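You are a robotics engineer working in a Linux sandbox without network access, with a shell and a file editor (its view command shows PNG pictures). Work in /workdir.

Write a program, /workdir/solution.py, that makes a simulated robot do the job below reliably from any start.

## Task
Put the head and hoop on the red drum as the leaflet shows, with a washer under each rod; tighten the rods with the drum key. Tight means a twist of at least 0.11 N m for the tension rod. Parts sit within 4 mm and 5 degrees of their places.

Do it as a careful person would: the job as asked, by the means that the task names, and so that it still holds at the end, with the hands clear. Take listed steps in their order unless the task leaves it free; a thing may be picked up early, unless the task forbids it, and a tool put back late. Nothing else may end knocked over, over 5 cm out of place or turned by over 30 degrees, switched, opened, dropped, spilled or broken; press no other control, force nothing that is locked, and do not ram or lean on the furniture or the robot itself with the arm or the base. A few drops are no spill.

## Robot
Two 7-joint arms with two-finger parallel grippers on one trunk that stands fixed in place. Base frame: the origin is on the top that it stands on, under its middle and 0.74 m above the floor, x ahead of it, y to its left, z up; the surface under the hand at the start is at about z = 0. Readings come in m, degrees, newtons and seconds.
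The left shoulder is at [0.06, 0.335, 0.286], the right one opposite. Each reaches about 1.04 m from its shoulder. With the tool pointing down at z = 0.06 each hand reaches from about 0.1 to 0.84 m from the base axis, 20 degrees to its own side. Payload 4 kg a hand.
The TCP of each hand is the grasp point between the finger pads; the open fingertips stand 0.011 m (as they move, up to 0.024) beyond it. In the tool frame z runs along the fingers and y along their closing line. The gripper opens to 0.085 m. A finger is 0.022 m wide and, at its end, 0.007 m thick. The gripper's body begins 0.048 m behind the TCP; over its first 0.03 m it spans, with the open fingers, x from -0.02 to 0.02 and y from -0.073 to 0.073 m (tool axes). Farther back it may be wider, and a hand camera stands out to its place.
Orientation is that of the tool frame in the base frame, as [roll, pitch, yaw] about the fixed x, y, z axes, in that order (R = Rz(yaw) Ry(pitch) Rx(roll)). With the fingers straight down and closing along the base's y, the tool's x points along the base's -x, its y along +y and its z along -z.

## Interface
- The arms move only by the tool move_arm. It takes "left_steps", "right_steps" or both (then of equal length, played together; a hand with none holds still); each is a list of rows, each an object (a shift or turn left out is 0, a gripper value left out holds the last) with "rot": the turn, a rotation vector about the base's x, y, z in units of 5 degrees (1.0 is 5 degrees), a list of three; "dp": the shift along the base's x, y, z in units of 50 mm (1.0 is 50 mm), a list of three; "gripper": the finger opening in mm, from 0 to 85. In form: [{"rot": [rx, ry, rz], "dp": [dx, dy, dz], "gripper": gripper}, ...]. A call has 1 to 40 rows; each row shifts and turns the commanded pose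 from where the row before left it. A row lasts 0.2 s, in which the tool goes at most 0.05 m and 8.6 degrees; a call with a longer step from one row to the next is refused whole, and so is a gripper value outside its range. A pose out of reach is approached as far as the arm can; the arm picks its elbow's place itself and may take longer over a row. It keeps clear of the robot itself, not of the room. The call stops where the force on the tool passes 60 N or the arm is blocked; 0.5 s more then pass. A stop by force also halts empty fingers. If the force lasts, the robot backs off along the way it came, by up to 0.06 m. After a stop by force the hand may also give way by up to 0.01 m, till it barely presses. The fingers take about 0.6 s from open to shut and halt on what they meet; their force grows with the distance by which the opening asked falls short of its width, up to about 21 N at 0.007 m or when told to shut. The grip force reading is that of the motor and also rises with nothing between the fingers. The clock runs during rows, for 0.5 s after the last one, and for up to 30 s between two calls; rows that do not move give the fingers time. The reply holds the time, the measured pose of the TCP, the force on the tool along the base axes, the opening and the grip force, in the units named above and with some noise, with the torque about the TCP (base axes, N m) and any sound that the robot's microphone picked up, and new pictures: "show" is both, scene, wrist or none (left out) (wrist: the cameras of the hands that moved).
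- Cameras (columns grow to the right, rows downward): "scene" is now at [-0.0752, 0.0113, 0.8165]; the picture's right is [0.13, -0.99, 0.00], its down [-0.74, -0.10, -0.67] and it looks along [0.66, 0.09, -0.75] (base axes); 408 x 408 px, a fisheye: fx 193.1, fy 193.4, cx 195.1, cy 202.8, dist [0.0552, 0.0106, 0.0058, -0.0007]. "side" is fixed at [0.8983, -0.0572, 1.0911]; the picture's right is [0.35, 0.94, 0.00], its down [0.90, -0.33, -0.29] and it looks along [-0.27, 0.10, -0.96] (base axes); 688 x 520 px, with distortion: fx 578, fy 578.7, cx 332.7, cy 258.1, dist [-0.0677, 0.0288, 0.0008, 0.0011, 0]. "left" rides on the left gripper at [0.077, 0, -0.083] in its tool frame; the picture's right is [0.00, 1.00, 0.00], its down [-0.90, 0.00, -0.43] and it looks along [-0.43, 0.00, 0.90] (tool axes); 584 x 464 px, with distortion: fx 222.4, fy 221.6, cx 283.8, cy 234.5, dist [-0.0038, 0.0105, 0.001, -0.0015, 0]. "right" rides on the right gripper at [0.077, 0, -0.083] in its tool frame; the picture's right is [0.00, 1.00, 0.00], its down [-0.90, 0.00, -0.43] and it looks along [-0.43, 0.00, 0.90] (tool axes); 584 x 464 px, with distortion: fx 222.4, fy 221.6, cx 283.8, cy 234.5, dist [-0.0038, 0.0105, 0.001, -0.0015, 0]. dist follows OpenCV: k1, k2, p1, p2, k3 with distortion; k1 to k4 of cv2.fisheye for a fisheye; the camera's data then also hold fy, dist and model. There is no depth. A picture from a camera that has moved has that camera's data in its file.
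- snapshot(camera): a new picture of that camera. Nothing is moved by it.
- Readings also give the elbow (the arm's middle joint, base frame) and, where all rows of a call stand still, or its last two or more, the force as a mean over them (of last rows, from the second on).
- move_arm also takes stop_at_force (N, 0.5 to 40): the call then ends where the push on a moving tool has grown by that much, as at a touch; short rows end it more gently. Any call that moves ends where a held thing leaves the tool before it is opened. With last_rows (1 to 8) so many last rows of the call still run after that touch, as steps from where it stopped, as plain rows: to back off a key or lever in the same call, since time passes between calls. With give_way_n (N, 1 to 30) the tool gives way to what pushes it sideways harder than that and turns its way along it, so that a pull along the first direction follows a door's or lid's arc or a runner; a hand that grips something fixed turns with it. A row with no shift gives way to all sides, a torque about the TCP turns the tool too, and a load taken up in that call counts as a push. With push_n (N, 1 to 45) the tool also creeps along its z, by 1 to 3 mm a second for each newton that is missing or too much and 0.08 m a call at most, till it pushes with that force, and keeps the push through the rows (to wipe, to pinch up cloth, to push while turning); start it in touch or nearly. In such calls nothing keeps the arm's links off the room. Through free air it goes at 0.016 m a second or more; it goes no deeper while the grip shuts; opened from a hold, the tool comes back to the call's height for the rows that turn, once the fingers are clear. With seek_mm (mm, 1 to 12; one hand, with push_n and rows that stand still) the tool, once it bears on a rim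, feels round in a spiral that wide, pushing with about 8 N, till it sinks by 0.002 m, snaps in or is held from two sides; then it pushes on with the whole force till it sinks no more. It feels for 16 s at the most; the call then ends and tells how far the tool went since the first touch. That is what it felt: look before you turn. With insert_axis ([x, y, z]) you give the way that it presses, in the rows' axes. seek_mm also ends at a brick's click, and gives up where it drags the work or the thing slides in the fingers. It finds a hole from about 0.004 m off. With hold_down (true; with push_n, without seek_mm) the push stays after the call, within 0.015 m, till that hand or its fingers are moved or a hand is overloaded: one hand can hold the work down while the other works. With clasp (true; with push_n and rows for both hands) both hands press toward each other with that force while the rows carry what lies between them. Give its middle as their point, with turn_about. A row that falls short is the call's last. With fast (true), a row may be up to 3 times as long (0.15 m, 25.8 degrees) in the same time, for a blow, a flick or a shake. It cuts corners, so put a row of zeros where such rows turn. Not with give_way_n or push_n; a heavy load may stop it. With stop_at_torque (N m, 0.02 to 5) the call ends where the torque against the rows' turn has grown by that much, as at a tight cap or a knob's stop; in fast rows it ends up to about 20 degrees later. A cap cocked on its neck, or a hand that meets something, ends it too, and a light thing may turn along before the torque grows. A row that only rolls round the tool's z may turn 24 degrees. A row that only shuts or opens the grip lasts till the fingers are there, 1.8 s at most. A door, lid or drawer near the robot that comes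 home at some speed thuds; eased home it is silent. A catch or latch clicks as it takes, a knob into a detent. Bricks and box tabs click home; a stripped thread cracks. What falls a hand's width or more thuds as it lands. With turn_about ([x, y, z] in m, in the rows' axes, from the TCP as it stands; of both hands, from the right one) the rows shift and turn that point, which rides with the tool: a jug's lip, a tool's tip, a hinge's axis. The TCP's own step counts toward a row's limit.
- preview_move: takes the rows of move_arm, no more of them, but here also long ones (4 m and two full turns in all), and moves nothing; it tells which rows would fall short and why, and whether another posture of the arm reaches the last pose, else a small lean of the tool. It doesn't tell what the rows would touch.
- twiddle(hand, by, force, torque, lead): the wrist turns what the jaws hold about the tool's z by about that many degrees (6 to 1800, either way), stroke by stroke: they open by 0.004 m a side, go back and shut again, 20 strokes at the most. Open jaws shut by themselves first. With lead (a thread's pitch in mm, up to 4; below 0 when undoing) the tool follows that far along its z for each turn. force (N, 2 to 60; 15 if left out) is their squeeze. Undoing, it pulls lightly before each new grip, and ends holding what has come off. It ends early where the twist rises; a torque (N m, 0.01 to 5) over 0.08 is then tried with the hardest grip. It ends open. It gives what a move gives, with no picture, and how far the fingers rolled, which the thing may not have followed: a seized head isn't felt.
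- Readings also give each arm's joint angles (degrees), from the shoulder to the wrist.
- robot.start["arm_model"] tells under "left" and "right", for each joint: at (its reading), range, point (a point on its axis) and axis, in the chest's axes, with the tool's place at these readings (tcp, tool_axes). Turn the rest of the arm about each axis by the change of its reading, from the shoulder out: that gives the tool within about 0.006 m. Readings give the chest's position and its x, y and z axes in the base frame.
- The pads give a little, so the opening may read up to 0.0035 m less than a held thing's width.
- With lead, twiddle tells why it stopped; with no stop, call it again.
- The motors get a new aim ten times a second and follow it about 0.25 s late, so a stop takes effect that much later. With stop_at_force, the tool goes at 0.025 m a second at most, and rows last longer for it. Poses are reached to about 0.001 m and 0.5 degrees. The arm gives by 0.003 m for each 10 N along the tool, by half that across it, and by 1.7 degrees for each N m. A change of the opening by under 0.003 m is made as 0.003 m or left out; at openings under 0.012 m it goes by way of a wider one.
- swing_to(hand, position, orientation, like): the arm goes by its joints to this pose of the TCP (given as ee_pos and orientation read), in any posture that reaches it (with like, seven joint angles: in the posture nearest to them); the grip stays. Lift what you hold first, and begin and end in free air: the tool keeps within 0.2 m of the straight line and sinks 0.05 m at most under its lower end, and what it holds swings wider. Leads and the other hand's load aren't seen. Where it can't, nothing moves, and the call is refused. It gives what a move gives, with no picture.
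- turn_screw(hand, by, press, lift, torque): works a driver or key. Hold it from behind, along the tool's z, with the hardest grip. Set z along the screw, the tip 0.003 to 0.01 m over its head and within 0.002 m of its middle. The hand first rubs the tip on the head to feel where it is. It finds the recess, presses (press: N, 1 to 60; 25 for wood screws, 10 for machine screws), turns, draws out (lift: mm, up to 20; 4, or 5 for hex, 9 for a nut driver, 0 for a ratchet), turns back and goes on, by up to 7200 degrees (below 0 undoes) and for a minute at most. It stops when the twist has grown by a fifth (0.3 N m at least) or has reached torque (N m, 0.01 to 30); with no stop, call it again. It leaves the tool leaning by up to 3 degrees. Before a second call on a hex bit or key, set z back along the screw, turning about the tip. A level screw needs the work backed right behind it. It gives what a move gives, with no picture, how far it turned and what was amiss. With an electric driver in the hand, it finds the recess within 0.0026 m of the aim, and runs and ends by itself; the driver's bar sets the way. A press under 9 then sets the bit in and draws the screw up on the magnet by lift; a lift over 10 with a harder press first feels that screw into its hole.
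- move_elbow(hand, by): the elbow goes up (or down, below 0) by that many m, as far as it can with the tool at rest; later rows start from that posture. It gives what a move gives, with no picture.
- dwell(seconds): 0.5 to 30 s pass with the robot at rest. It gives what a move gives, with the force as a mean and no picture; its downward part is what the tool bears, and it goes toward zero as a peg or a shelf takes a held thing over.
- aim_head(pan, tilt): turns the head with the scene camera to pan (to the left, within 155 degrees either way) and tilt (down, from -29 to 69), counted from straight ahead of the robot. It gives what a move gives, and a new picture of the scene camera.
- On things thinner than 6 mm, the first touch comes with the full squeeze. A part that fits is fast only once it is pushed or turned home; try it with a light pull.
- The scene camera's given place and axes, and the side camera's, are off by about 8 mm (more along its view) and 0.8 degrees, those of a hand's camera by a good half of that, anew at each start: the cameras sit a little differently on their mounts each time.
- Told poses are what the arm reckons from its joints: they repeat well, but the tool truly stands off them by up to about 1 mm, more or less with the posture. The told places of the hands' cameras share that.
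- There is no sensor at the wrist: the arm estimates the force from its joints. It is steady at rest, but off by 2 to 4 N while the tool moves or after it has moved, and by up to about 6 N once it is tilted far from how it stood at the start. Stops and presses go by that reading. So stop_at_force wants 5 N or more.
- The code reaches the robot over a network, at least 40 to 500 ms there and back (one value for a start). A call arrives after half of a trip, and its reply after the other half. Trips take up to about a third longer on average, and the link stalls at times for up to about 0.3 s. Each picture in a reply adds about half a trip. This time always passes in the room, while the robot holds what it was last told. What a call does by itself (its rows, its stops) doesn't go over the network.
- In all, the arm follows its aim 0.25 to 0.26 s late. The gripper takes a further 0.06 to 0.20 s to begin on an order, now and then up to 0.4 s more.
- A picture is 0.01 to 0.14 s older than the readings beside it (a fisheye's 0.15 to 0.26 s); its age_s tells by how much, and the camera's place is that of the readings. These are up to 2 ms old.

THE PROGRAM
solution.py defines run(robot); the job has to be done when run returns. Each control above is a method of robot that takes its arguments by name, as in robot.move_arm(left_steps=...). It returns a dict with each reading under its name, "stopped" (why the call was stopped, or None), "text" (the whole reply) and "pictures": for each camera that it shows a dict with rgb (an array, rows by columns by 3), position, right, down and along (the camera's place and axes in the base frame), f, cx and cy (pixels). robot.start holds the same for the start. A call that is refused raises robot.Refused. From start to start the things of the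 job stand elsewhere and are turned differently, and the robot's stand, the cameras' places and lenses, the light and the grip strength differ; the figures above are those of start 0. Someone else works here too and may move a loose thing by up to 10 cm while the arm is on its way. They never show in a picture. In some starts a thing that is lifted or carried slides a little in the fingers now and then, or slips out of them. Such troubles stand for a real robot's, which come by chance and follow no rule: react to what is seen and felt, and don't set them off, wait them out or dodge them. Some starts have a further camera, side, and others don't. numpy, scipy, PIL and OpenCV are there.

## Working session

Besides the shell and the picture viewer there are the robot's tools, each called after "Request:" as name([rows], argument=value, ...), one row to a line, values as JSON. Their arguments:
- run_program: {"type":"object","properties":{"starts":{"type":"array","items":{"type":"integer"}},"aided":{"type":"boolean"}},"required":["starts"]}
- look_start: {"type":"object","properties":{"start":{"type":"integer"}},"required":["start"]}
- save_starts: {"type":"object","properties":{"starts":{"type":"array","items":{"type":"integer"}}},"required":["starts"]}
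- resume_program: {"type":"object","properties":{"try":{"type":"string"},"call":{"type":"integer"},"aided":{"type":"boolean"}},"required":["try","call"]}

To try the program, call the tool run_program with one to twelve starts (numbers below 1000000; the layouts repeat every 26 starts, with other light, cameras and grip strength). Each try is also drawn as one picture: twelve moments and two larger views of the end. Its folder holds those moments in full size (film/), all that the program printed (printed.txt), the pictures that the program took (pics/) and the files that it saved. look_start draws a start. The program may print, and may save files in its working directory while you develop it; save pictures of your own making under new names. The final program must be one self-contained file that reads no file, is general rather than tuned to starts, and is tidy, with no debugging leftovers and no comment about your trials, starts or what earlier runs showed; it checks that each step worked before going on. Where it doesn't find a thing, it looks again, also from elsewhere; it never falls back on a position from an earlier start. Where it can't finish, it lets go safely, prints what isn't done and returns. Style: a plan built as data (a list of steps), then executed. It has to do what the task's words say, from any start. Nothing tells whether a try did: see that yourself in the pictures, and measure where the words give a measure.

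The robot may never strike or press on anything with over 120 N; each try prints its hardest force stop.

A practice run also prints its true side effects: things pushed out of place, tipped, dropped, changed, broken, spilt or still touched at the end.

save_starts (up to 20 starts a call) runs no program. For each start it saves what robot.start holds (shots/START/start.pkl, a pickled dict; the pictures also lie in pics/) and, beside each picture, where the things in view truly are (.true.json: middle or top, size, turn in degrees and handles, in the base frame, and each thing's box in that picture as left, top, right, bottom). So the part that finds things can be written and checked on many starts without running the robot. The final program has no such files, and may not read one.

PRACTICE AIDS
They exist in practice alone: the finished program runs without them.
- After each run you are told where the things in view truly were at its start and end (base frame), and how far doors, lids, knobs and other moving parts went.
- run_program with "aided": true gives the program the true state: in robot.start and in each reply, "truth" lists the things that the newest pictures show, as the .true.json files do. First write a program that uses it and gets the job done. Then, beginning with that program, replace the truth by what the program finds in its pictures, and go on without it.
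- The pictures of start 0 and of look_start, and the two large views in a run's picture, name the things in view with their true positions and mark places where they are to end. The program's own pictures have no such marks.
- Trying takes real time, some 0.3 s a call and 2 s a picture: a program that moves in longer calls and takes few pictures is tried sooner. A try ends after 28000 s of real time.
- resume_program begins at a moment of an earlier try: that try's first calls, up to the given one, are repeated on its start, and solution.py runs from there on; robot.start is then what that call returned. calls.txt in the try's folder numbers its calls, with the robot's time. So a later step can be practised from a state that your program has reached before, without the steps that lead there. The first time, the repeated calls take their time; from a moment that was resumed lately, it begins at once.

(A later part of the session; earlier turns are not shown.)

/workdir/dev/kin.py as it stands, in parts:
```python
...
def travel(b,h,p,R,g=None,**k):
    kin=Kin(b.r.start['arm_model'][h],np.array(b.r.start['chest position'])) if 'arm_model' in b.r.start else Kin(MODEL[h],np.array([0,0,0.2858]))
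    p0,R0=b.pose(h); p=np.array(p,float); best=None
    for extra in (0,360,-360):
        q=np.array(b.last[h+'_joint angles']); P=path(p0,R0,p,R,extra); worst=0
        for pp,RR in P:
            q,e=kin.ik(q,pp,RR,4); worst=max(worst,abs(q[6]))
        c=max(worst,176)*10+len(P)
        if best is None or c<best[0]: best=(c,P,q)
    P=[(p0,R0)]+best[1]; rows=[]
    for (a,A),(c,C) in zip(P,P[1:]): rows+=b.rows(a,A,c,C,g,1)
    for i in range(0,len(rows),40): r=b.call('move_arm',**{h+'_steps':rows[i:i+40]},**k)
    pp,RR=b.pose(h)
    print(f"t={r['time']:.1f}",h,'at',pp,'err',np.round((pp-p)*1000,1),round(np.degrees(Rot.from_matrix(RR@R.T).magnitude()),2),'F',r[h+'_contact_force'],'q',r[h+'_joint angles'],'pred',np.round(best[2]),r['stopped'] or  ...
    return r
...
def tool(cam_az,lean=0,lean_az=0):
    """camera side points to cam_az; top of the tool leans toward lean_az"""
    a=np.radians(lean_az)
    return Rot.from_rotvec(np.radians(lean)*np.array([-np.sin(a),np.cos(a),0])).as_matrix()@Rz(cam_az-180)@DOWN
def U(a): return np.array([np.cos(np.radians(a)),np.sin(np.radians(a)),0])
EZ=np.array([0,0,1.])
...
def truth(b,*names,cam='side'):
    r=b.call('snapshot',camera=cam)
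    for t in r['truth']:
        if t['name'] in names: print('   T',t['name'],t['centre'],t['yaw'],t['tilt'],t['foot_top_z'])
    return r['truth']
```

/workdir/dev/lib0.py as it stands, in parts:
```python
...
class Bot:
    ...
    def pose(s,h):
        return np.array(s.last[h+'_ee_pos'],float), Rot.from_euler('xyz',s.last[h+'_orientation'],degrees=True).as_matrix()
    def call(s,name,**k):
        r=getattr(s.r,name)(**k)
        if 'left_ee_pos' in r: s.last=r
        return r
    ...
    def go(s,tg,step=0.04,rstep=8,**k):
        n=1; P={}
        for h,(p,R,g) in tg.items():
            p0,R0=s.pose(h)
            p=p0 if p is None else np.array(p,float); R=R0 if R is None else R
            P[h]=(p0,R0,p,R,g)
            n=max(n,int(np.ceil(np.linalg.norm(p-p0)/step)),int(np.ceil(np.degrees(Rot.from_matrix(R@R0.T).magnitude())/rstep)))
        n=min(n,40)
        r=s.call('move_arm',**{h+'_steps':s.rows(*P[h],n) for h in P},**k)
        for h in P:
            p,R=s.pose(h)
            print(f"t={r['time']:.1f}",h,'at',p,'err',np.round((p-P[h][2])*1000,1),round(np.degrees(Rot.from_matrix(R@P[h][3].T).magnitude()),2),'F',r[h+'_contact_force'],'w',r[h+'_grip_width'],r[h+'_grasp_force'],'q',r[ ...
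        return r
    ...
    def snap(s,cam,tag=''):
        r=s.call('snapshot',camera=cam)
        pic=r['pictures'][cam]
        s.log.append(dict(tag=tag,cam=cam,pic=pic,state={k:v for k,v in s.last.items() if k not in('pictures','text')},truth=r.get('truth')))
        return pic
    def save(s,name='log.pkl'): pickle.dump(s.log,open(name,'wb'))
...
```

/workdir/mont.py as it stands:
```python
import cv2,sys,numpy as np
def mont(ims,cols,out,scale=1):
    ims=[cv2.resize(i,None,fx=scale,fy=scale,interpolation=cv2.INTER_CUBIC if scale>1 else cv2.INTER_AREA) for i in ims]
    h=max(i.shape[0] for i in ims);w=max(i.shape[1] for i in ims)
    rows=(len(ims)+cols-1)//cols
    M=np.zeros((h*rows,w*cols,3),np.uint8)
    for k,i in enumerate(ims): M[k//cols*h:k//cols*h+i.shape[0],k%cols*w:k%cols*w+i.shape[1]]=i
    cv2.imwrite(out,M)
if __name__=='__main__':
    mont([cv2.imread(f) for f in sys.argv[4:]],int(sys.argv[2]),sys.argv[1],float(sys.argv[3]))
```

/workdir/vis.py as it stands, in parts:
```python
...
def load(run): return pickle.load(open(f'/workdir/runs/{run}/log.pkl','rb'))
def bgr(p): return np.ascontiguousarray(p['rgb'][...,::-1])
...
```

Request:
run_program(starts=[0], aided=true)

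```text
start 0: the program ran to its end; ended at 69 s after 49 calls; force stops 0; side effects: none; picture: runs/006_start0/film.png
truly, at the start (base frame, m): drum shell middle [0.511, -0.05, 0.05], turned 80.0 degrees; drum head middle [0.56, -0.295, 0.069], turned 90.0 degrees; drum hoop middle [0.556, 0.313, 0.015], turned -84.0 degrees; sleeved washer middle [0.694, -0.17, 0.033], turned 90.0 degrees; sleeved washer middle [0.694, -0.132, 0.033], turned 90.0 degrees; sleeved washer middle [0.694, -0.094, 0.033], turned 90.0 degrees; sleeved washer middle [0.694, -0.056, 0.033], turned 90.0 degrees; tension rod middle [0.694, -0.018, 0.03], turned 90.0 degrees; tension rod middle [0.694, 0.02, 0.03], turned 90.0 degrees; tension rod middle [0.694, 0.058, 0.03], turned 90.0 degrees; tension rod middle [0.694, 0.096, 0.03], turned 90.0 degrees; leaflet middle [0.224, 0.027, 0.133], turned 100.0 degrees; drum key middle [0.694, 0.145, 0.05], turned -180.0 degrees
truly, at the end (base frame, m): drum shell middle [0.511, -0.05, 0.05], turned 80.0 degrees; drum head middle [0.511, -0.051, 0.093], turned 90.0 degrees; drum hoop middle [0.556, 0.313, 0.015], turned -84.0 degrees; sleeved washer middle [0.694, -0.17, 0.033], turned 90.0 degrees; sleeved washer middle [0.694, -0.132, 0.033], turned 90.0 degrees; sleeved washer middle [0.694, -0.094, 0.033], turned 90.0 degrees; sleeved washer middle [0.694, -0.056, 0.033], turned 90.0 degrees; tension rod middle [0.694, -0.018, 0.03], turned 90.0 degrees; tension rod middle [0.694, 0.02, 0.03], turned 90.0 degrees; tension rod middle [0.694, 0.058, 0.03], turned 90.0 degrees; tension rod middle [0.694, 0.096, 0.03], turned 90.0 degrees; leaflet middle [0.224, 0.027, 0.133], turned 100.0 degrees; drum key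 middle [0.694, 0.145, 0.05], turned -180.0 degrees
.9, -14.4, 139.5] F[5.4, -5.2, -0.2] T[-0.22, 0.04, 0.11] w0.04 0.4 | 
   T drum shell [0.511, -0.05, 0.05] 80.0 0 [0.0, 0.1]
   T drum head [0.56, -0.296, 0.07] 89.0 1 [0.058, 0.081]
 t 53.1 l [0.4681, -0.2169, 0.14] [180.0, -14.0, -40.1] F[-4.5, 7.9, -0.2] T[-0.16, 0.26, -0.07] w0.04 1.1 | r [0.6504, -0.3751, 0.1443] [180.0, -14.4, 139.4] F[5.9, -6.1, -1.1] T[-0.21, -0.12, -0.04] w0.04 0.1 | 
   T drum shell [0.511, -0.05, 0.05] 80.0 0 [0.0, 0.1]
   T drum head [0.559, -0.296, 0.138] 89.0 1 [0.127, 0.15]
 t 56.9 l [0.4182, 0.0275, 0.1424] [179.8, -14.5, -40.0] F[-2.0, 3.3, -0.6] T[0.11, 0.12, 0.17] w0.04 0.4 | r [0.6024, -0.1297, 0.143] [180.0, -14.8, 139.5] F[3.1, -2.2, 0.7] T[-0.22, -0.14, 0.29] w0.04 0.2 | 
   T drum shell [0.511, -0.05, 0.05] 80.0 0 [0.0, 0.1]
   T drum head [0.511, -0.051, 0.139] 89.0 1 [0.127, 0.15]
 t 59.9 l [0.4189, 0.0278, 0.1112] [179.9, -14.0, -39.9] F[-4.6, 7.2, -0.6] T[0.08, 0.31, 0.26] w0.0405 0.6 | r [0.602, -0.1297, 0.1142] [179.9, -14.5, 139.4] F[6.6, -5.4, 1.1] T[-0.27, 0.02, 0.3] w0.04 0.7 | 
   T drum shell [0.511, -0.05, 0.05] 80.0 0 [0.0, 0.1]
   T drum head [0.511, -0.051, 0.109] 89.0 1 [0.097, 0.12]
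 t 63.5 l [0.42, 0.027, 0.0916] [-180.0, -14.5, -39.9] F[-3.6, 4.9, 1.9] T[0.02, -0.03, 0.18] w0.0405 1.0 | r [0.602, -0.1289, 0.0934] [179.8, -14.7, 139.6] F[3.3, -4.7, 2.4] T[-0.08, -0.15, 0.27] w0.0405 1.2 | 
   T drum shell [0.511, -0.05, 0.05] 80.0 0 [0.0, 0.1]
   T drum head [0.511, -0.051, 0.093] 89.0 0 [0.084, 0.102]
 t 64.8 l [0.42, 0.027, 0.0914] [-180.0, -14.5, -40.0] F[-3.6, 4.6, 2.1] T[0.04, -0.02, 0.17] w0.0405 1.1 | r [0.602, -0.1286, 0.093] [179.9, -14.7, 139.6] F[2.4, -5.2, 2.4] T[-0.11, -0.2, 0.29] w0.0405 0.7 | 
t=66.5 left at [0.4158 0.029  0.0917] err [ 1.9 -3.1  0.3] 0.44 F [1.2, 0.5, 0.0] w 0.04 0.0 q [32.2, 30.6, -10.6, 115.5, 15.5, 20.1, -14.4] 
t=66.5 right at [ 0.6053 -0.1302  0.0915] err [-2.8  3.5 -1.5] 0.41 F [-0.6, 0.3, 0.2] w 0.04 0.1 q [-2.9, 60.9, -40.8, 60.9, 22.3, 74.5, 109.8] 
   T drum shell [0.511, -0.05, 0.05] 80.0 0 [0.0, 0.1]
   T drum head [0.511, -0.051, 0.093] 90.0 0 [0.084, 0.102]
t=68.5 left at [0.416  0.0294 0.1909] err [ 0.2  0.4 -0.8] 0.0 F [1.8, -0.2, 0.2] w 0.04 0.0 q [27.0, 20.4, -16.7, 108.2, 9.8, 37.8, -8.9] 
t=68.5 right at [ 0.6053 -0.1306  0.191 ] err [ 0.  -0.4 -0.5] 0.0 F [0.9, 1.1, -1.7] w 0.04 0.1 q [-1.9, 55.0, -42.3, 53.1, 19.5, 86.8, 110.1] 
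   T drum shell [0.511, -0.05, 0.05] 80.0 0 [0.0, 0.1]
   T drum head [0.511, -0.051, 0.093] 90.0 0 [0.084, 0.102]
```

```bash
cd /workdir; cut -c1-330 runs/006*/printed.txt | sed 's/ q \[.*//'
```

```text
t=5.2 left at [0.4514 0.3007 0.3005] err [1.4 0.7 0.5] 0.32 F [0.9, -0.2, -0.8]
t=8.2 right at [ 0.5008 -0.4996  0.2001] err [0.8 0.4 0.1] 0.37 F [-0.1, 1.5, -0.3]
t=9.9 right at [ 0.4993 -0.4998  0.0349] err [-0.7  0.2 -0.1] 0.33 F [0.2, 1.1, -1.1]
 t 11.4 l [0.4514, 0.3009, 0.3002] [180.0, 0.1, 0.1] F[1.0, -0.3, -0.8] T[0.03, 0.2, -0.09] w0.0853 0.1 | r [0.4995, -0.4994, 0.0355] [179.9, 0.0, 134.7] F[1.7, 1.2, -1.5] T[-0.1, 0.22, 0.09] w0.0853 0.1 | 
t=15.1 right at [ 0.5    -0.4992  0.0108] err [0.  0.8 5.8] 0.0 F [1.0, 0.5, 1.3] w 0.0853 0.1
 t 15.1 l [0.4514, 0.3008, 0.3002] [179.9, 0.1, 0.1] F[1.0, -0.3, -0.7] T[0.04, 0.19, -0.07] w0.0853 0.1 | r [0.5, -0.4992, 0.0108] [179.9, 0.0, 134.7] F[1.0, 0.5, 1.3] T[-0.26, 0.11, 0.11] w0.0853 0.1 | stopped in row 16 (right hand): the force on the tool changed by as much as was asked; the commanded pose now lies on the row'
   >> ["stopped in row 16 (right hand): the force on the tool changed by as much as was asked; the commanded pose now lies on the row's line, as far along as the tool got"]
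 t 16.3 l [0.4514, 0.3008, 0.3002] [179.9, 0.1, 0.1] F[0.8, -0.3, -0.8] T[0.03, 0.17, -0.07] w0.0853 0.2 | r [0.4999, -0.4992, 0.0109] [179.9, 0.0, 134.7] F[0.9, 0.5, 1.0] T[-0.24, 0.09, 0.12] w0.0853 0.1 | 
model 0.011039081077550902
t=18.3 right at [ 0.4998 -0.5012  0.0346] err [-0.2 -1.2 -0.4] 0.33 F [0.5, -0.2, -1.5]
 t 19.9 l [0.4514, 0.3008, 0.3002] [179.9, 0.1, 0.1] F[0.9, -0.3, -0.8] T[0.03, 0.17, -0.07] w0.0853 0.1 | r [0.4998, -0.5011, 0.0346] [179.9, -0.1, 135.3] F[0.5, -0.2, -1.5] T[-0.1, 0.1, 0.03] w0.0505 0.1 | 
t=22.2 right at [ 0.4997 -0.5008  0.0209] err [-0.3 -0.8 15.9] 0.14 F [-0.7, 1.7, 1.8] w 0.0505 0.0
 t 22.2 l [0.4514, 0.3008, 0.3002] [179.9, 0.1, 0.1] F[0.9, -0.2, -0.8] T[0.0, 0.18, -0.08] w0.0853 0.1 | r [0.4997, -0.5008, 0.0209] [180.0, -0.1, 135.2] F[-0.7, 1.7, 1.8] T[-0.37, -0.09, 0.21] w0.0505 0.0 | stopped in row 9 (right hand): the force on the tool changed by as much as was asked; the commanded pose now lies on the 
   >> ["stopped in row 9 (right hand): the force on the tool changed by as much as was asked; the commanded pose now lies on the row's line, as far along as the tool got"]
 t 23.3 l [0.4514, 0.3008, 0.3002] [179.9, 0.1, 0.1] F[0.9, -0.2, -0.9] T[0.01, 0.18, -0.08] w0.0853 0.1 | r [0.4998, -0.5009, 0.0209] [179.9, -0.1, 135.2] F[-0.6, 1.8, 1.5] T[-0.37, -0.1, 0.21] w0.0505 0.1 | 
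model 0.021498714937837532
t=24.6 right at [ 0.5    -0.4995  0.0352] err [0.  0.5 0.2] 0.32 F [-0.4, -1.0, -0.4]
 t 26.2 l [0.4514, 0.3008, 0.3002] [179.9, 0.1, 0.1] F[0.8, -0.2, -0.7] T[0.01, 0.17, -0.08] w0.0853 0.1 | r [0.4999, -0.4995, 0.035] [180.0, -0.1, 134.8] F[-0.4, -1.0, -0.4] T[0.13, 0.03, -0.12] w0.0143 0.1 | 
t=28.3 right at [ 0.4992 -0.4999  0.0242] err [-0.8  0.1 19.2] 0.1 F [0.1, 0.4, 2.2] w 0.0143 0.0
 t 28.3 l [0.4514, 0.3008, 0.3002] [179.9, 0.1, 0.1] F[0.9, -0.3, -0.7] T[0.01, 0.18, -0.07] w0.0853 0.1 | r [0.4992, -0.4999, 0.0242] [180.0, -0.2, 134.8] F[0.1, 0.4, 2.2] T[-0.06, 0.08, 0.24] w0.0143 0.0 | stopped in row 8 (right hand): the force on the tool changed by as much as was asked; the commanded pose now lies on the r
   >> ["stopped in row 8 (right hand): the force on the tool changed by as much as was asked; the commanded pose now lies on the row's line, as far along as the tool got"]
 t 29.4 l [0.4514, 0.3008, 0.3002] [179.9, 0.1, 0.1] F[0.8, -0.3, -0.8] T[0.02, 0.17, -0.08] w0.0853 0.1 | r [0.4993, -0.5001, 0.0242] [180.0, -0.1, 134.7] F[0.4, 0.4, 1.9] T[-0.06, 0.09, 0.23] w0.0143 0.0 | 
model 0.02511140429021161
t=30.2 right at [ 0.5002 -0.4997  0.0349] err [ 0.2  0.3 -0.1] 0.32 F [0.2, 1.5, -1.5]
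 t 31.8 l [0.4514, 0.3008, 0.3002] [179.9, 0.1, 0.1] F[0.8, -0.3, -0.7] T[0.02, 0.15, -0.08] w0.0853 0.0 | r [0.5001, -0.4998, 0.0348] [-180.0, -0.1, 135.3] F[0.1, 1.6, -1.4] T[-0.25, 0.01, -0.1] w0.0 14.8 | 
t=34.0 right at [ 0.4996 -0.4996  0.0238] err [-0.4  0.4 18.8] 0.14 F [1.1, 1.7, 0.5] w 0.0 15.5
 t 34.0 l [0.4514, 0.3008, 0.3002] [179.9, 0.1, 0.1] F[0.8, -0.4, -0.8] T[0.02, 0.16, -0.08] w0.0853 0.0 | r [0.4996, -0.4996, 0.0238] [-180.0, -0.2, 135.2] F[1.1, 1.7, 0.5] T[-0.24, 0.24, 0.18] w0.0 15.5 | stopped in row 9 (right hand): the force on the tool changed by as much as was asked; the commanded pose now lies on the ro
   >> ["stopped in row 9 (right hand): the force on the tool changed by as much as was asked; the commanded pose now lies on the row's line, as far along as the tool got"]
 t 35.2 l [0.4514, 0.3008, 0.3002] [179.9, 0.0, 0.1] F[0.8, -0.2, -0.7] T[0.01, 0.16, -0.08] w0.0853 0.1 | r [0.4998, -0.4998, 0.0238] [-180.0, -0.1, 135.2] F[1.5, 1.4, 0.0] T[-0.24, 0.25, 0.17] w0.0 15.6 | 
model 0.024939551280283204
t=36.9 right at [ 0.5003 -0.4992  0.2004] err [0.3 0.8 0.4] 0.25 F [-0.6, 0.3, -0.2]
t=38.8 right at [ 0.6583 -0.377   0.172 ] err [ 0.5  0.1 -1.7] 0.49 F [-0.8, 0.3, -0.6]
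t=42.9 left at [ 0.4634 -0.2121  0.1743] err [1.2 0.8 0.6] 0.22 F [1.3, 0.7, 0.6]
t=45.0 left at [ 0.4618 -0.2142  0.0741] err [-0.4 -1.3  0.4] 0.1 F [1.7, 1.3, 0.0] w 0.04 0.0
t=45.0 right at [ 0.6574 -0.3773  0.0738] err [-0.4 -0.2  0.1] 0.32 F [-0.1, 0.3, 0.0] w 0.04 0.1
 t 46.2 l [0.4618, -0.2141, 0.074] [-180.0, -15.0, -39.9] F[1.8, 1.4, 0.1] T[-0.03, 0.33, -0.04] w0.04 0.0 | r [0.6574, -0.3774, 0.0737] [-179.8, -15.0, 140.2] F[-0.1, 0.3, 0.0] T[-0.21, -0.06, 0.1] w0.04 0.1 | 
t=47.3 left at [ 0.466  -0.2164  0.0738] err [-0.  -0.3  0.1] 0.14 F [0.8, 1.1, 0.6] w 0.04 0.0
t=47.3 right at [ 0.6542 -0.3741  0.0735] err [ 0.2 -0.2 -0.2] 0.51 F [-0.4, -0.1, 0.1] w 0.04 0.1
 t 48.5 l [0.4659, -0.2163, 0.0741] [-180.0, -15.0, -39.9] F[0.8, 1.0, 0.7] T[-0.19, 0.1, 0.07] w0.04 0.0 | r [0.6543, -0.3742, 0.0735] [179.9, -15.4, 139.8] F[-0.4, -0.2, 0.1] T[-0.02, -0.09, 0.08] w0.04 0.0 | 
 t 50.5 l [0.4683, -0.2171, 0.072] [180.0, -14.1, -40.1] F[-4.8, 7.1, 2.1] T[0.03, 0.17, 0.25] w0.04 0.8 | r [0.6514, -0.3748, 0.0755] [179.9, -14.4, 139.5] F[5.4, -5.2, -0.2] T[-0.22, 0.04, 0.11] w0.04 0.4 | 
   T drum shell [0.511, -0.05, 0.05] 80.0 0 [0.0, 0.1]
   T drum head [0.56, -0.296, 0.07] 89.0 1 [0.058, 0.081]
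 t 53.1 l [0.4681, -0.2169, 0.14] [180.0, -14.0, -40.1] F[-4.5, 7.9, -0.2] T[-0.16, 0.26, -0.07] w0.04 1.1 | r [0.6504, -0.3751, 0.1443] [180.0, -14.4, 139.4] F[5.9, -6.1, -1.1] T[-0.21, -0.12, -0.04] w0.04 0.1 | 
   T drum shell [0.511, -0.05, 0.05] 80.0 0 [0.0, 0.1]
   T drum head [0.559, -0.296, 0.138] 89.0 1 [0.127, 0.15]
 t 56.9 l [0.4182, 0.0275, 0.1424] [179.8, -14.5, -40.0] F[-2.0, 3.3, -0.6] T[0.11, 0.12, 0.17] w0.04 0.4 | r [0.6024, -0.1297, 0.143] [180.0, -14.8, 139.5] F[3.1, -2.2, 0.7] T[-0.22, -0.14, 0.29] w0.04 0.2 | 
   T drum shell [0.511, -0.05, 0.05] 80.0 0 [0.0, 0.1]
   T drum head [0.511, -0.051, 0.139] 89.0 1 [0.127, 0.15]
 t 59.9 l [0.4189, 0.0278, 0.1112] [179.9, -14.0, -39.9] F[-4.6, 7.2, -0.6] T[0.08, 0.31, 0.26] w0.0405 0.6 | r [0.602, -0.1297, 0.1142] [179.9, -14.5, 139.4] F[6.6, -5.4, 1.1] T[-0.27, 0.02, 0.3] w0.04 0.7 | 
   T drum shell [0.511, -0.05, 0.05] 80.0 0 [0.0, 0.1]
   T drum head [0.511, -0.051, 0.109] 89.0 1 [0.097, 0.12]
 t 63.5 l [0.42, 0.027, 0.0916] [-180.0, -14.5, -39.9] F[-3.6, 4.9, 1.9] T[0.02, -0.03, 0.18] w0.0405 1.0 | r [0.602, -0.1289, 0.0934] [179.8, -14.7, 139.6] F[3.3, -4.7, 2.4] T[-0.08, -0.15, 0.27] w0.0405 1.2 | 
   T drum shell [0.511, -0.05, 0.05] 80.0 0 [0.0, 0.1]
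   T drum head [0.511, -0.051, 0.093] 89.0 0 [0.084, 0.102]
 t 64.8 l [0.42, 0.027, 0.0914] [-180.0, -14.5, -40.0] F[-3.6, 4.6, 2.1] T[0.04, -0.02, 0.17] w0.0405 1.1 | r [0.602, -0.1286, 0.093] [179.9, -14.7, 139.6] F[2.4, -5.2, 2.4] T[-0.11, -0.2, 0.29] w0.0405 0.7 | 
t=66.5 left at [0.4158 0.029  0.0917] err [ 1.9 -3.1  0.3] 0.44 F [1.2, 0.5, 0.0] w 0.04 0.0
t=66.5 right at [ 0.6053 -0.1302  0.0915] err [-2.8  3.5 -1.5] 0.41 F [-0.6, 0.3, 0.2] w 0.04 0.1
   T drum shell [0.511, -0.05, 0.05] 80.0 0 [0.0, 0.1]
   T drum head [0.511, -0.051, 0.093] 90.0 0 [0.084, 0.102]
t=68.5 left at [0.416  0.0294 0.1909] err [ 0.2  0.4 -0.8] 0.0 F [1.8, -0.2, 0.2] w 0.04 0.0
t=68.5 right at [ 0.6053 -0.1306  0.191 ] err [ 0.  -0.4 -0.5] 0.0 F [0.9, 1.1, -1.7] w 0.04 0.1
   T drum shell [0.511, -0.05, 0.05] 80.0 0 [0.0, 0.1]
   T drum head [0.511, -0.051, 0.093] 90.0 0 [0.084, 0.102]
```

```bash
cd /workdir; cat >> dev/kin.py <<'E'
_LOG=open('out.txt','w')
def print(*a): _LOG.write(' '.join(str(x) for x in a)+'\n'); _LOG.flush()
def tip(w): return 0.011+(np.sqrt(.05715**2-(w/2-.0049)**2)-.043)*.95
def show(b,r=None,hands=('left','right')):
    r=r or b.last
    ex=[l for l in r['text'].split('\n') if not l.startswith(('time','left_','right_','chest','head pan','left joints','right joints'))]
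    print(' t',r['time'],*[f"{h[0]} {r[h+'_ee_pos']} {r[h+'_orientation']} F{r[h+'_contact_force']} w{r[h+'_grip_width']} {r[h+'_grasp_force']} |" for h in hands],ex or '')
E
sed -i "s/,'q',r\[h+'_joint angles'\],r\['stopped'\] or '')/,r['stopped'] or '')/" dev/lib0.py
sed -i "s/,'q',r\[h+'_joint angles'\],'pred',np.round(best\[2\]),/,/" dev/kin.py
cat > dev/e4.py <<'E'
def run(robot):
    b=Bot(robot)
    S=np.array([.5107,-.0496,0]); O=np.array([.5556,.3134,0])
    travel(b,'right',[0.6,-0.2,0.2],tool(-45))
    p0=b.pose('right')[0]; out=[]
    for d in [(0,0,0)]*2+[(.0003,0,0)]*8+[(-.0003,0,0)]*8+[(0,.0003,0)]*8+[(0,-.0003,0)]*8:
        b.call('move_arm',right_steps=[{'dp':[x/.05 for x in d]}]); out.append(np.round((b.pose('right')[0]-p0)*1e4).astype(int).tolist())
    print(out)
    lean=15; w=.04
    def poses(c,al,zb,gap):
        out={}
        for h,a in (('left',al),('right',al+180)):
            R=tool(a+180,lean,a)
            contact=np.array([c[0],c[1],zb])+U(a)*(np.sqrt(.109**2-(w/2)**2)+gap)
            out[h]=(contact-R@np.array([0.011,0,tip(w)-.007]),R,40)
        return out
    al=70
    P=poses(O,al,0.18,.006)
    travel(b,'left',*P['left']); travel(b,'right',*P['right'])
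    b.go(poses(O,al,0.028,.006)); show(b)
    b.go(poses(O,al,0.028,.001),step=.002); show(b)
    b.snap('left');b.snap('right');b.snap('side')
    def carry(d,n,turn=0,**k):
        mid=(b.pose('left')[0]+b.pose('right')[0])/2-b.pose('right')[0]
        rows=[{'dp':list(map(float,np.array(d)/n/.05)),'rot':[0,0,turn/n/5]}]*n
        r=b.call('move_arm',left_steps=rows,right_steps=rows,clasp=True,push_n=10,turn_about=list(map(float,mid)),**k); show(b); truth(b,'drum hoop','drum head')
    carry([0,0,0],6)
    carry([0,0,.125],15)
    b.snap('left');b.snap('right')
    carry([S[0]-O[0],S[1]-O[1],0],25,turn=74)
    b.snap('left');b.snap('right')
    carry([0,0,-.018],10)
    b.snap('left');b.snap('right')
    carry([0,0,-.026],15,stop_at_force=6)
    b.snap('left');b.snap('right')
    al+=74
    b.go({h:(b.pose(h)[0]+U(a)*.010,None,None) for h,a in (('left',al),('right',al+180))},step=.002); truth(b,'drum hoop','drum shell')
    b.go({h:(b.pose(h)[0]+EZ*.1,None,None) for h in ('left','right')}); truth(b,'drum hoop','drum shell')
    b.save()
E
cat dev/lib0.py dev/kin.py dev/e4.py > solution.py
```

```text
(no output)
```

Request:
resume_program(try="runs/006_start0", call=49, aided=true)

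```text
start 0: the program ran to its end; ended at 133 s after 64 calls; force stops 0; side effects: none; picture: runs/007_start0/film.png
truly, at the start (base frame, m): drum shell middle [0.511, -0.05, 0.05], turned 80.0 degrees; drum head middle [0.56, -0.295, 0.069], turned 90.0 degrees; drum hoop middle [0.556, 0.313, 0.015], turned -84.0 degrees; sleeved washer middle [0.694, -0.17, 0.033], turned 90.0 degrees; sleeved washer middle [0.694, -0.132, 0.033], turned 90.0 degrees; sleeved washer middle [0.694, -0.094, 0.033], turned 90.0 degrees; sleeved washer middle [0.694, -0.056, 0.033], turned 90.0 degrees; tension rod middle [0.694, -0.018, 0.03], turned 90.0 degrees; tension rod middle [0.694, 0.02, 0.03], turned 90.0 degrees; tension rod middle [0.694, 0.058, 0.03], turned 90.0 degrees; tension rod middle [0.694, 0.096, 0.03], turned 90.0 degrees; leaflet middle [0.224, 0.027, 0.133], turned 100.0 degrees; drum key middle [0.694, 0.145, 0.05], turned -180.0 degrees
truly, at the end (base frame, m): drum shell middle [0.511, -0.05, 0.05], turned 80.0 degrees; drum head middle [0.511, -0.051, 0.093], turned 90.0 degrees; drum hoop middle [0.547, 0.108, 0.07], turned -36.0 degrees; sleeved washer middle [0.694, -0.17, 0.033], turned 90.0 degrees; sleeved washer middle [0.694, -0.132, 0.033], turned 90.0 degrees; sleeved washer middle [0.694, -0.094, 0.033], turned 90.0 degrees; sleeved washer middle [0.694, -0.056, 0.033], turned 90.0 degrees; tension rod middle [0.694, -0.018, 0.03], turned 90.0 degrees; tension rod middle [0.694, 0.02, 0.03], turned 90.0 degrees; tension rod middle [0.694, 0.058, 0.03], turned 90.0 degrees; tension rod middle [0.694, 0.096, 0.03], turned 90.0 degrees; leaflet middle [0.224, 0.027, 0.133], turned 100.0 degrees; drum key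 middle [0.694, 0.145, 0.05], turned -180.0 degrees
```

```bash
cd /workdir; cat runs/007*/out.txt
```

```text
t=74.0 right at [ 0.6002 -0.1999  0.2005] err [0.2 0.1 0.5] 0.32 F [0.8, 0.3, -0.3] 
[[3, 0, 5], [3, -1, 4], [3, 0, 5], [13, 2, 8], [13, 2, 8], [13, 2, 8], [22, 0, 7], [22, 0, 5], [22, 0, 6], [35, 6, 6], [25, 5, 1], [27, 5, -1], [27, 4, -1], [16, 3, -1], [16, 3, 0], [16, 3, -1], [7, 0, -1], [7, -1, 0], [7, -1, 0], [7, -1, 0], [5, 11, -1], [5, 10, -2], [5, 10, -2], [3, 23, 1], [3, 22, 0], [3, 22, 0], [3, 22, 0], [3, 22, 0], [3, 22, 0], [4, 11, -4], [4, 12, -3], [4, 12, -3], [7, 0, -2], [7, 1, -1]]
t=103.4 left at [0.5991 0.4328 0.1927] err [-0.2 -0.7  0.6] 0.22 F [0.9, 0.3, 0.0] 
t=107.2 right at [0.5116 0.1941 0.1935] err [-0.3  0.8  1.4] 0.26 F [0.6, -0.1, 0.6] 
t=109.2 left at [0.6004 0.4349 0.0401] err [ 1.1  1.4 -0. ] 0.2 F [0.4, 1.1, -0.2] w 0.04 0.1 
t=109.2 right at [0.5121 0.1921 0.0403] err [ 0.2 -1.2  0.2] 0.36 F [0.6, 0.8, -0.8] w 0.04 0.0 
 t 109.2 l [0.6004, 0.4349, 0.0401] [-179.8, -15.0, -110.0] F[0.4, 1.1, -0.2] w0.04 0.1 | r [0.5121, 0.1921, 0.0403] [-179.9, -14.7, 69.8] F[0.6, 0.8, -0.8] w0.04 0.0 | 
t=111.3 left at [0.5969 0.4285 0.0392] err [-0.7 -0.3 -0.9] 0.41 F [-0.4, 0.7, -0.4] w 0.0397 0.0 
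t=111.3 right at [0.514  0.1979 0.0394] err [ 0.4 -0.1 -0.7] 0.36 F [1.4, -0.9, -0.6] w 0.04 0.0 
 t 111.3 l [0.5969, 0.4285, 0.0392] [179.9, -14.6, -110.0] F[-0.4, 0.7, -0.4] w0.0397 0.0 | r [0.514, 0.1979, 0.0394] [-179.9, -14.7, 69.8] F[1.4, -0.9, -0.6] w0.04 0.0 | 
 t 113.4 l [0.5963, 0.4293, 0.0406] [-179.9, -13.7, -109.2] F[4.5, 9.0, -1.8] w0.0405 1.3 | r [0.5147, 0.2006, 0.0391] [-179.8, -14.3, 70.3] F[-4.5, -9.5, 3.5] w0.0408 1.5 | 
   T drum head [0.511, -0.051, 0.093] 90.0 0 [0.084, 0.102]
   T drum hoop [0.556, 0.314, 0.015] -85.0 0 [0.0, 0.031]
 t 117.2 l [0.596, 0.4293, 0.1652] [-180.0, -13.7, -109.2] F[5.0, 9.7, -0.5] w0.0405 1.1 | r [0.5137, 0.2009, 0.16] [-179.9, -14.0, 70.4] F[-5.2, -8.5, -1.8] w0.0405 0.9 | 
   T drum head [0.511, -0.051, 0.093] 90.0 0 [0.084, 0.102]
   T drum hoop [0.555, 0.315, 0.138] -85.0 1 [0.12, 0.156]
 t 123.0 l [0.4499, -0.0032, 0.1644] [179.8, -14.7, -35.7] F[-0.7, 0.6, -1.0] w0.04 0.1 | r [0.586, -0.0917, 0.1638] [180.0, -15.3, 143.9] F[-0.5, 1.5, -0.1] w0.04 0.0 | 
   T drum head [0.511, -0.051, 0.093] 90.0 0 [0.084, 0.102]
   T drum hoop [0.547, 0.108, 0.07] -36.0 30 [-0.019, 0.158]
 t 125.8 l [0.4663, -0.0141, 0.1462] [179.9, -16.5, -36.2] F[-7.1, 5.4, 1.5] w0.0397 0.1 | r [0.5703, -0.0829, 0.1458] [-179.8, -16.8, 143.6] F[6.6, -4.0, -1.2] w0.04 0.1 | 
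   T drum head [0.511, -0.051, 0.093] 90.0 0 [0.084, 0.102]
   T drum hoop [0.547, 0.108, 0.07] -36.0 30 [-0.019, 0.158]
 t 129.6 l [0.4671, -0.0153, 0.1261] [-180.0, -17.6, -36.2] F[0.4, 0.3, 1.2] w0.04 0.0 | r [0.5694, -0.0824, 0.1266] [-179.9, -17.4, 143.6] F[-1.0, 1.9, -0.5] w0.04 0.4 | ["stopped in row 15 (left hand): the force on the tool changed by as much as was asked (hand on the other arm); the commanded pose now lies on the row's line, as far along as the tool got"]
   T drum head [0.511, -0.051, 0.093] 90.0 0 [0.084, 0.102]
   T drum hoop [0.547, 0.108, 0.07] -36.0 30 [-0.019, 0.158]
t=131.4 left at [ 0.4594 -0.0093  0.1263] err [0.4 0.1 0.2] 0.4 F [0.7, -1.1, 0.2] w 0.04 0.1 
t=131.4 right at [ 0.5782 -0.0892  0.1265] err [ 0.7 -0.9 -0.1] 0.41 F [-0.6, -0.1, 0.6] w 0.04 0.8 
   T drum shell [0.511, -0.05, 0.05] 80.0 0 [0.0, 0.1]
   T drum hoop [0.547, 0.108, 0.07] -36.0 30 [-0.019, 0.158]
t=132.8 left at [ 0.4587 -0.0088  0.2261] err [-0.7  0.5 -0.2] 0.1 F [0.7, 0.2, -0.8] w 0.04 0.0 
t=132.8 right at [ 0.578  -0.089   0.2265] err [-0.2  0.2  0. ] 0.1 F [-0.7, 1.2, 0.3] w 0.04 0.0 
   T drum shell [0.511, -0.05, 0.05] 80.0 0 [0.0, 0.1]
   T drum hoop [0.547, 0.108, 0.07] -36.0 30 [-0.019, 0.158]
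```

View /workdir/runs/007_start0/film.png

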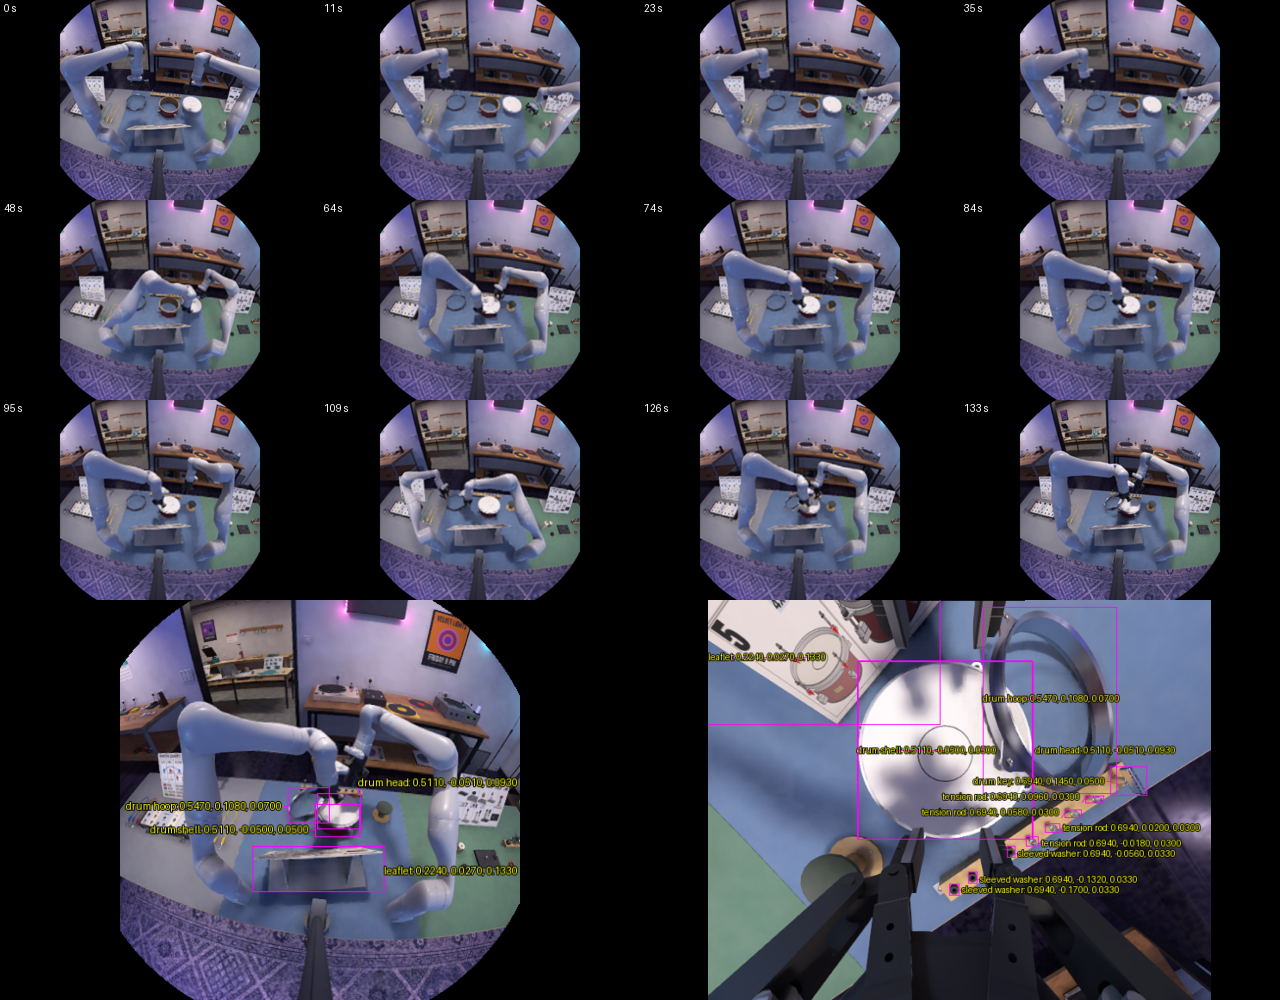

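```bash
cd /workdir; ls runs/007_start0/film; tail -32 runs/007_start0/calls.txt | tr '\n' ';'; python3 -c "
from vis import *
L=load('007_start0')
mont([bgr(L[i]['pic']) for i in (0,1,2,3,4)],3,'v/a.png',0.9)"
```

```text
00_0s.png
01_11s.png
02_23s.png
03_35s.png
04_48s.png
05_64s.png
06_74s.png
07_84s.png
08_95s.png
09_109s.png
10_126s.png
11_133s.png
82 98.0 s move_arm;83 98.8 s move_arm;84 99.5 s move_arm;85 103.4 s move_arm;86 107.2 s move_arm;87 109.2 s move_arm;88 111.3 s move_arm;89 111.4 s snapshot;90 111.5 s snapshot;91 111.6 s snapshot;92 113.4 s move_arm;93 113.6 s snapshot;94 117.2 s move_arm;95 117.2 s snapshot;96 117.3 s snapshot;97 117.4 s snapshot;98 123.0 s move_arm;99 123.0 s snapshot;100 123.1 s snapshot;101 123.2 s snapshot;102 125.8 s move_arm;103 125.8 s snapshot;104 125.9 s snapshot;105 126.0 s snapshot;106 129.6 s move_arm;107 129.6 s snapshot;108 129.7 s snapshot;109 129.8 s snapshot;110 131.4 s move_arm;111 131.4 s snapshot;112 132.8 s move_arm;113 132.8 s snapshot;
```

View /workdir/v/a.png

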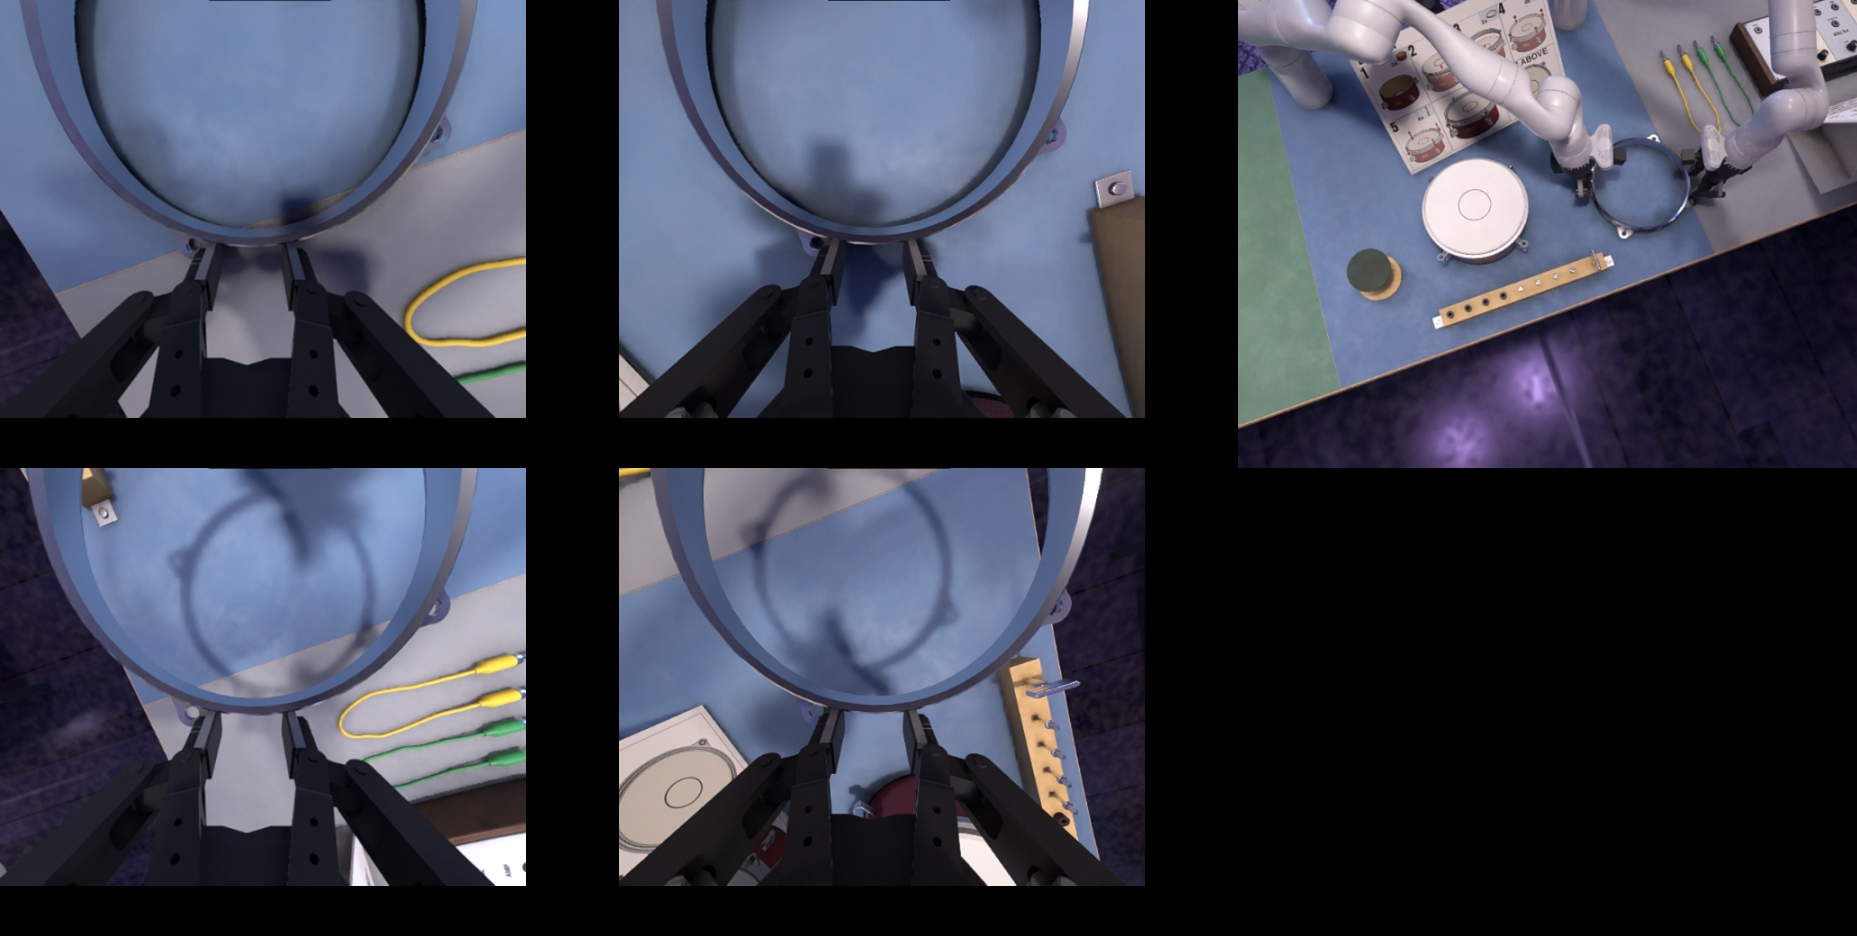

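```bash
cd /workdir; cat > dev/e5.py <<'E'
def run(robot):
    b=Bot(robot); b.call('dwell',seconds=.5)
    S=np.array([.5107,-.0496,0]); O=np.array([.5556,.3134,0])
    def carry(d,n,turn=0,**k):
        mid=(b.pose('left')[0]+b.pose('right')[0])/2-b.pose('right')[0]
        rows=[{'dp':list(map(float,np.array(d)/n/.05)),'rot':[0,0,turn/n/5]}]*n
        r=b.call('move_arm',left_steps=rows,right_steps=rows,clasp=True,push_n=10,turn_about=list(map(float,mid)),**k); show(b); truth(b,'drum hoop'); print(np.linalg.norm(b.pose('left')[0]-b.pose('right')[0]),r['left_joint angles'],r['right_joint angles'])
    for i in range(6): carry((S-O)/6,12,turn=74/6)
    b.snap('left');b.snap('right')
    b.save()
E
cat dev/lib0.py dev/kin.py dev/e5.py > solution.py
```

```text
(no output)
```

Request:
resume_program(try="runs/007_start0", call=97, aided=true)

```text
start 0: the program ran to its end; ended at 137 s after 15 calls; force stops 0; side effects: tom hoop is still touched; picture: runs/008_start0/film.png
truly, at the start (base frame, m): drum shell middle [0.511, -0.05, 0.05], turned 80.0 degrees; drum head middle [0.56, -0.295, 0.069], turned 90.0 degrees; drum hoop middle [0.556, 0.313, 0.015], turned -84.0 degrees; sleeved washer middle [0.694, -0.17, 0.033], turned 90.0 degrees; sleeved washer middle [0.694, -0.132, 0.033], turned 90.0 degrees; sleeved washer middle [0.694, -0.094, 0.033], turned 90.0 degrees; sleeved washer middle [0.694, -0.056, 0.033], turned 90.0 degrees; tension rod middle [0.694, -0.018, 0.03], turned 90.0 degrees; tension rod middle [0.694, 0.02, 0.03], turned 90.0 degrees; tension rod middle [0.694, 0.058, 0.03], turned 90.0 degrees; tension rod middle [0.694, 0.096, 0.03], turned 90.0 degrees; leaflet middle [0.224, 0.027, 0.133], turned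 100.0 degrees; drum key middle [0.694, 0.145, 0.05], turned -180.0 degrees
truly, at the end (base frame, m): drum shell middle [0.511, -0.05, 0.05], turned 80.0 degrees; drum head middle [0.511, -0.051, 0.093], turned 90.0 degrees; drum hoop middle [0.521, -0.046, 0.137], turned -11.0 degrees; sleeved washer middle [0.694, -0.17, 0.033], turned 90.0 degrees; sleeved washer middle [0.694, -0.132, 0.033], turned 90.0 degrees; sleeved washer middle [0.694, -0.094, 0.033], turned 90.0 degrees; sleeved washer middle [0.694, -0.056, 0.033], turned 90.0 degrees; tension rod middle [0.694, -0.018, 0.03], turned 90.0 degrees; tension rod middle [0.694, 0.02, 0.03], turned 90.0 degrees; tension rod middle [0.694, 0.058, 0.03], turned 90.0 degrees; tension rod middle [0.694, 0.096, 0.03], turned 90.0 degrees; leaflet middle [0.224, 0.027, 0.133], turned 100.0 degrees; drum key middle [0.694, 0.145, 0.05], turned -180.0 degrees
```

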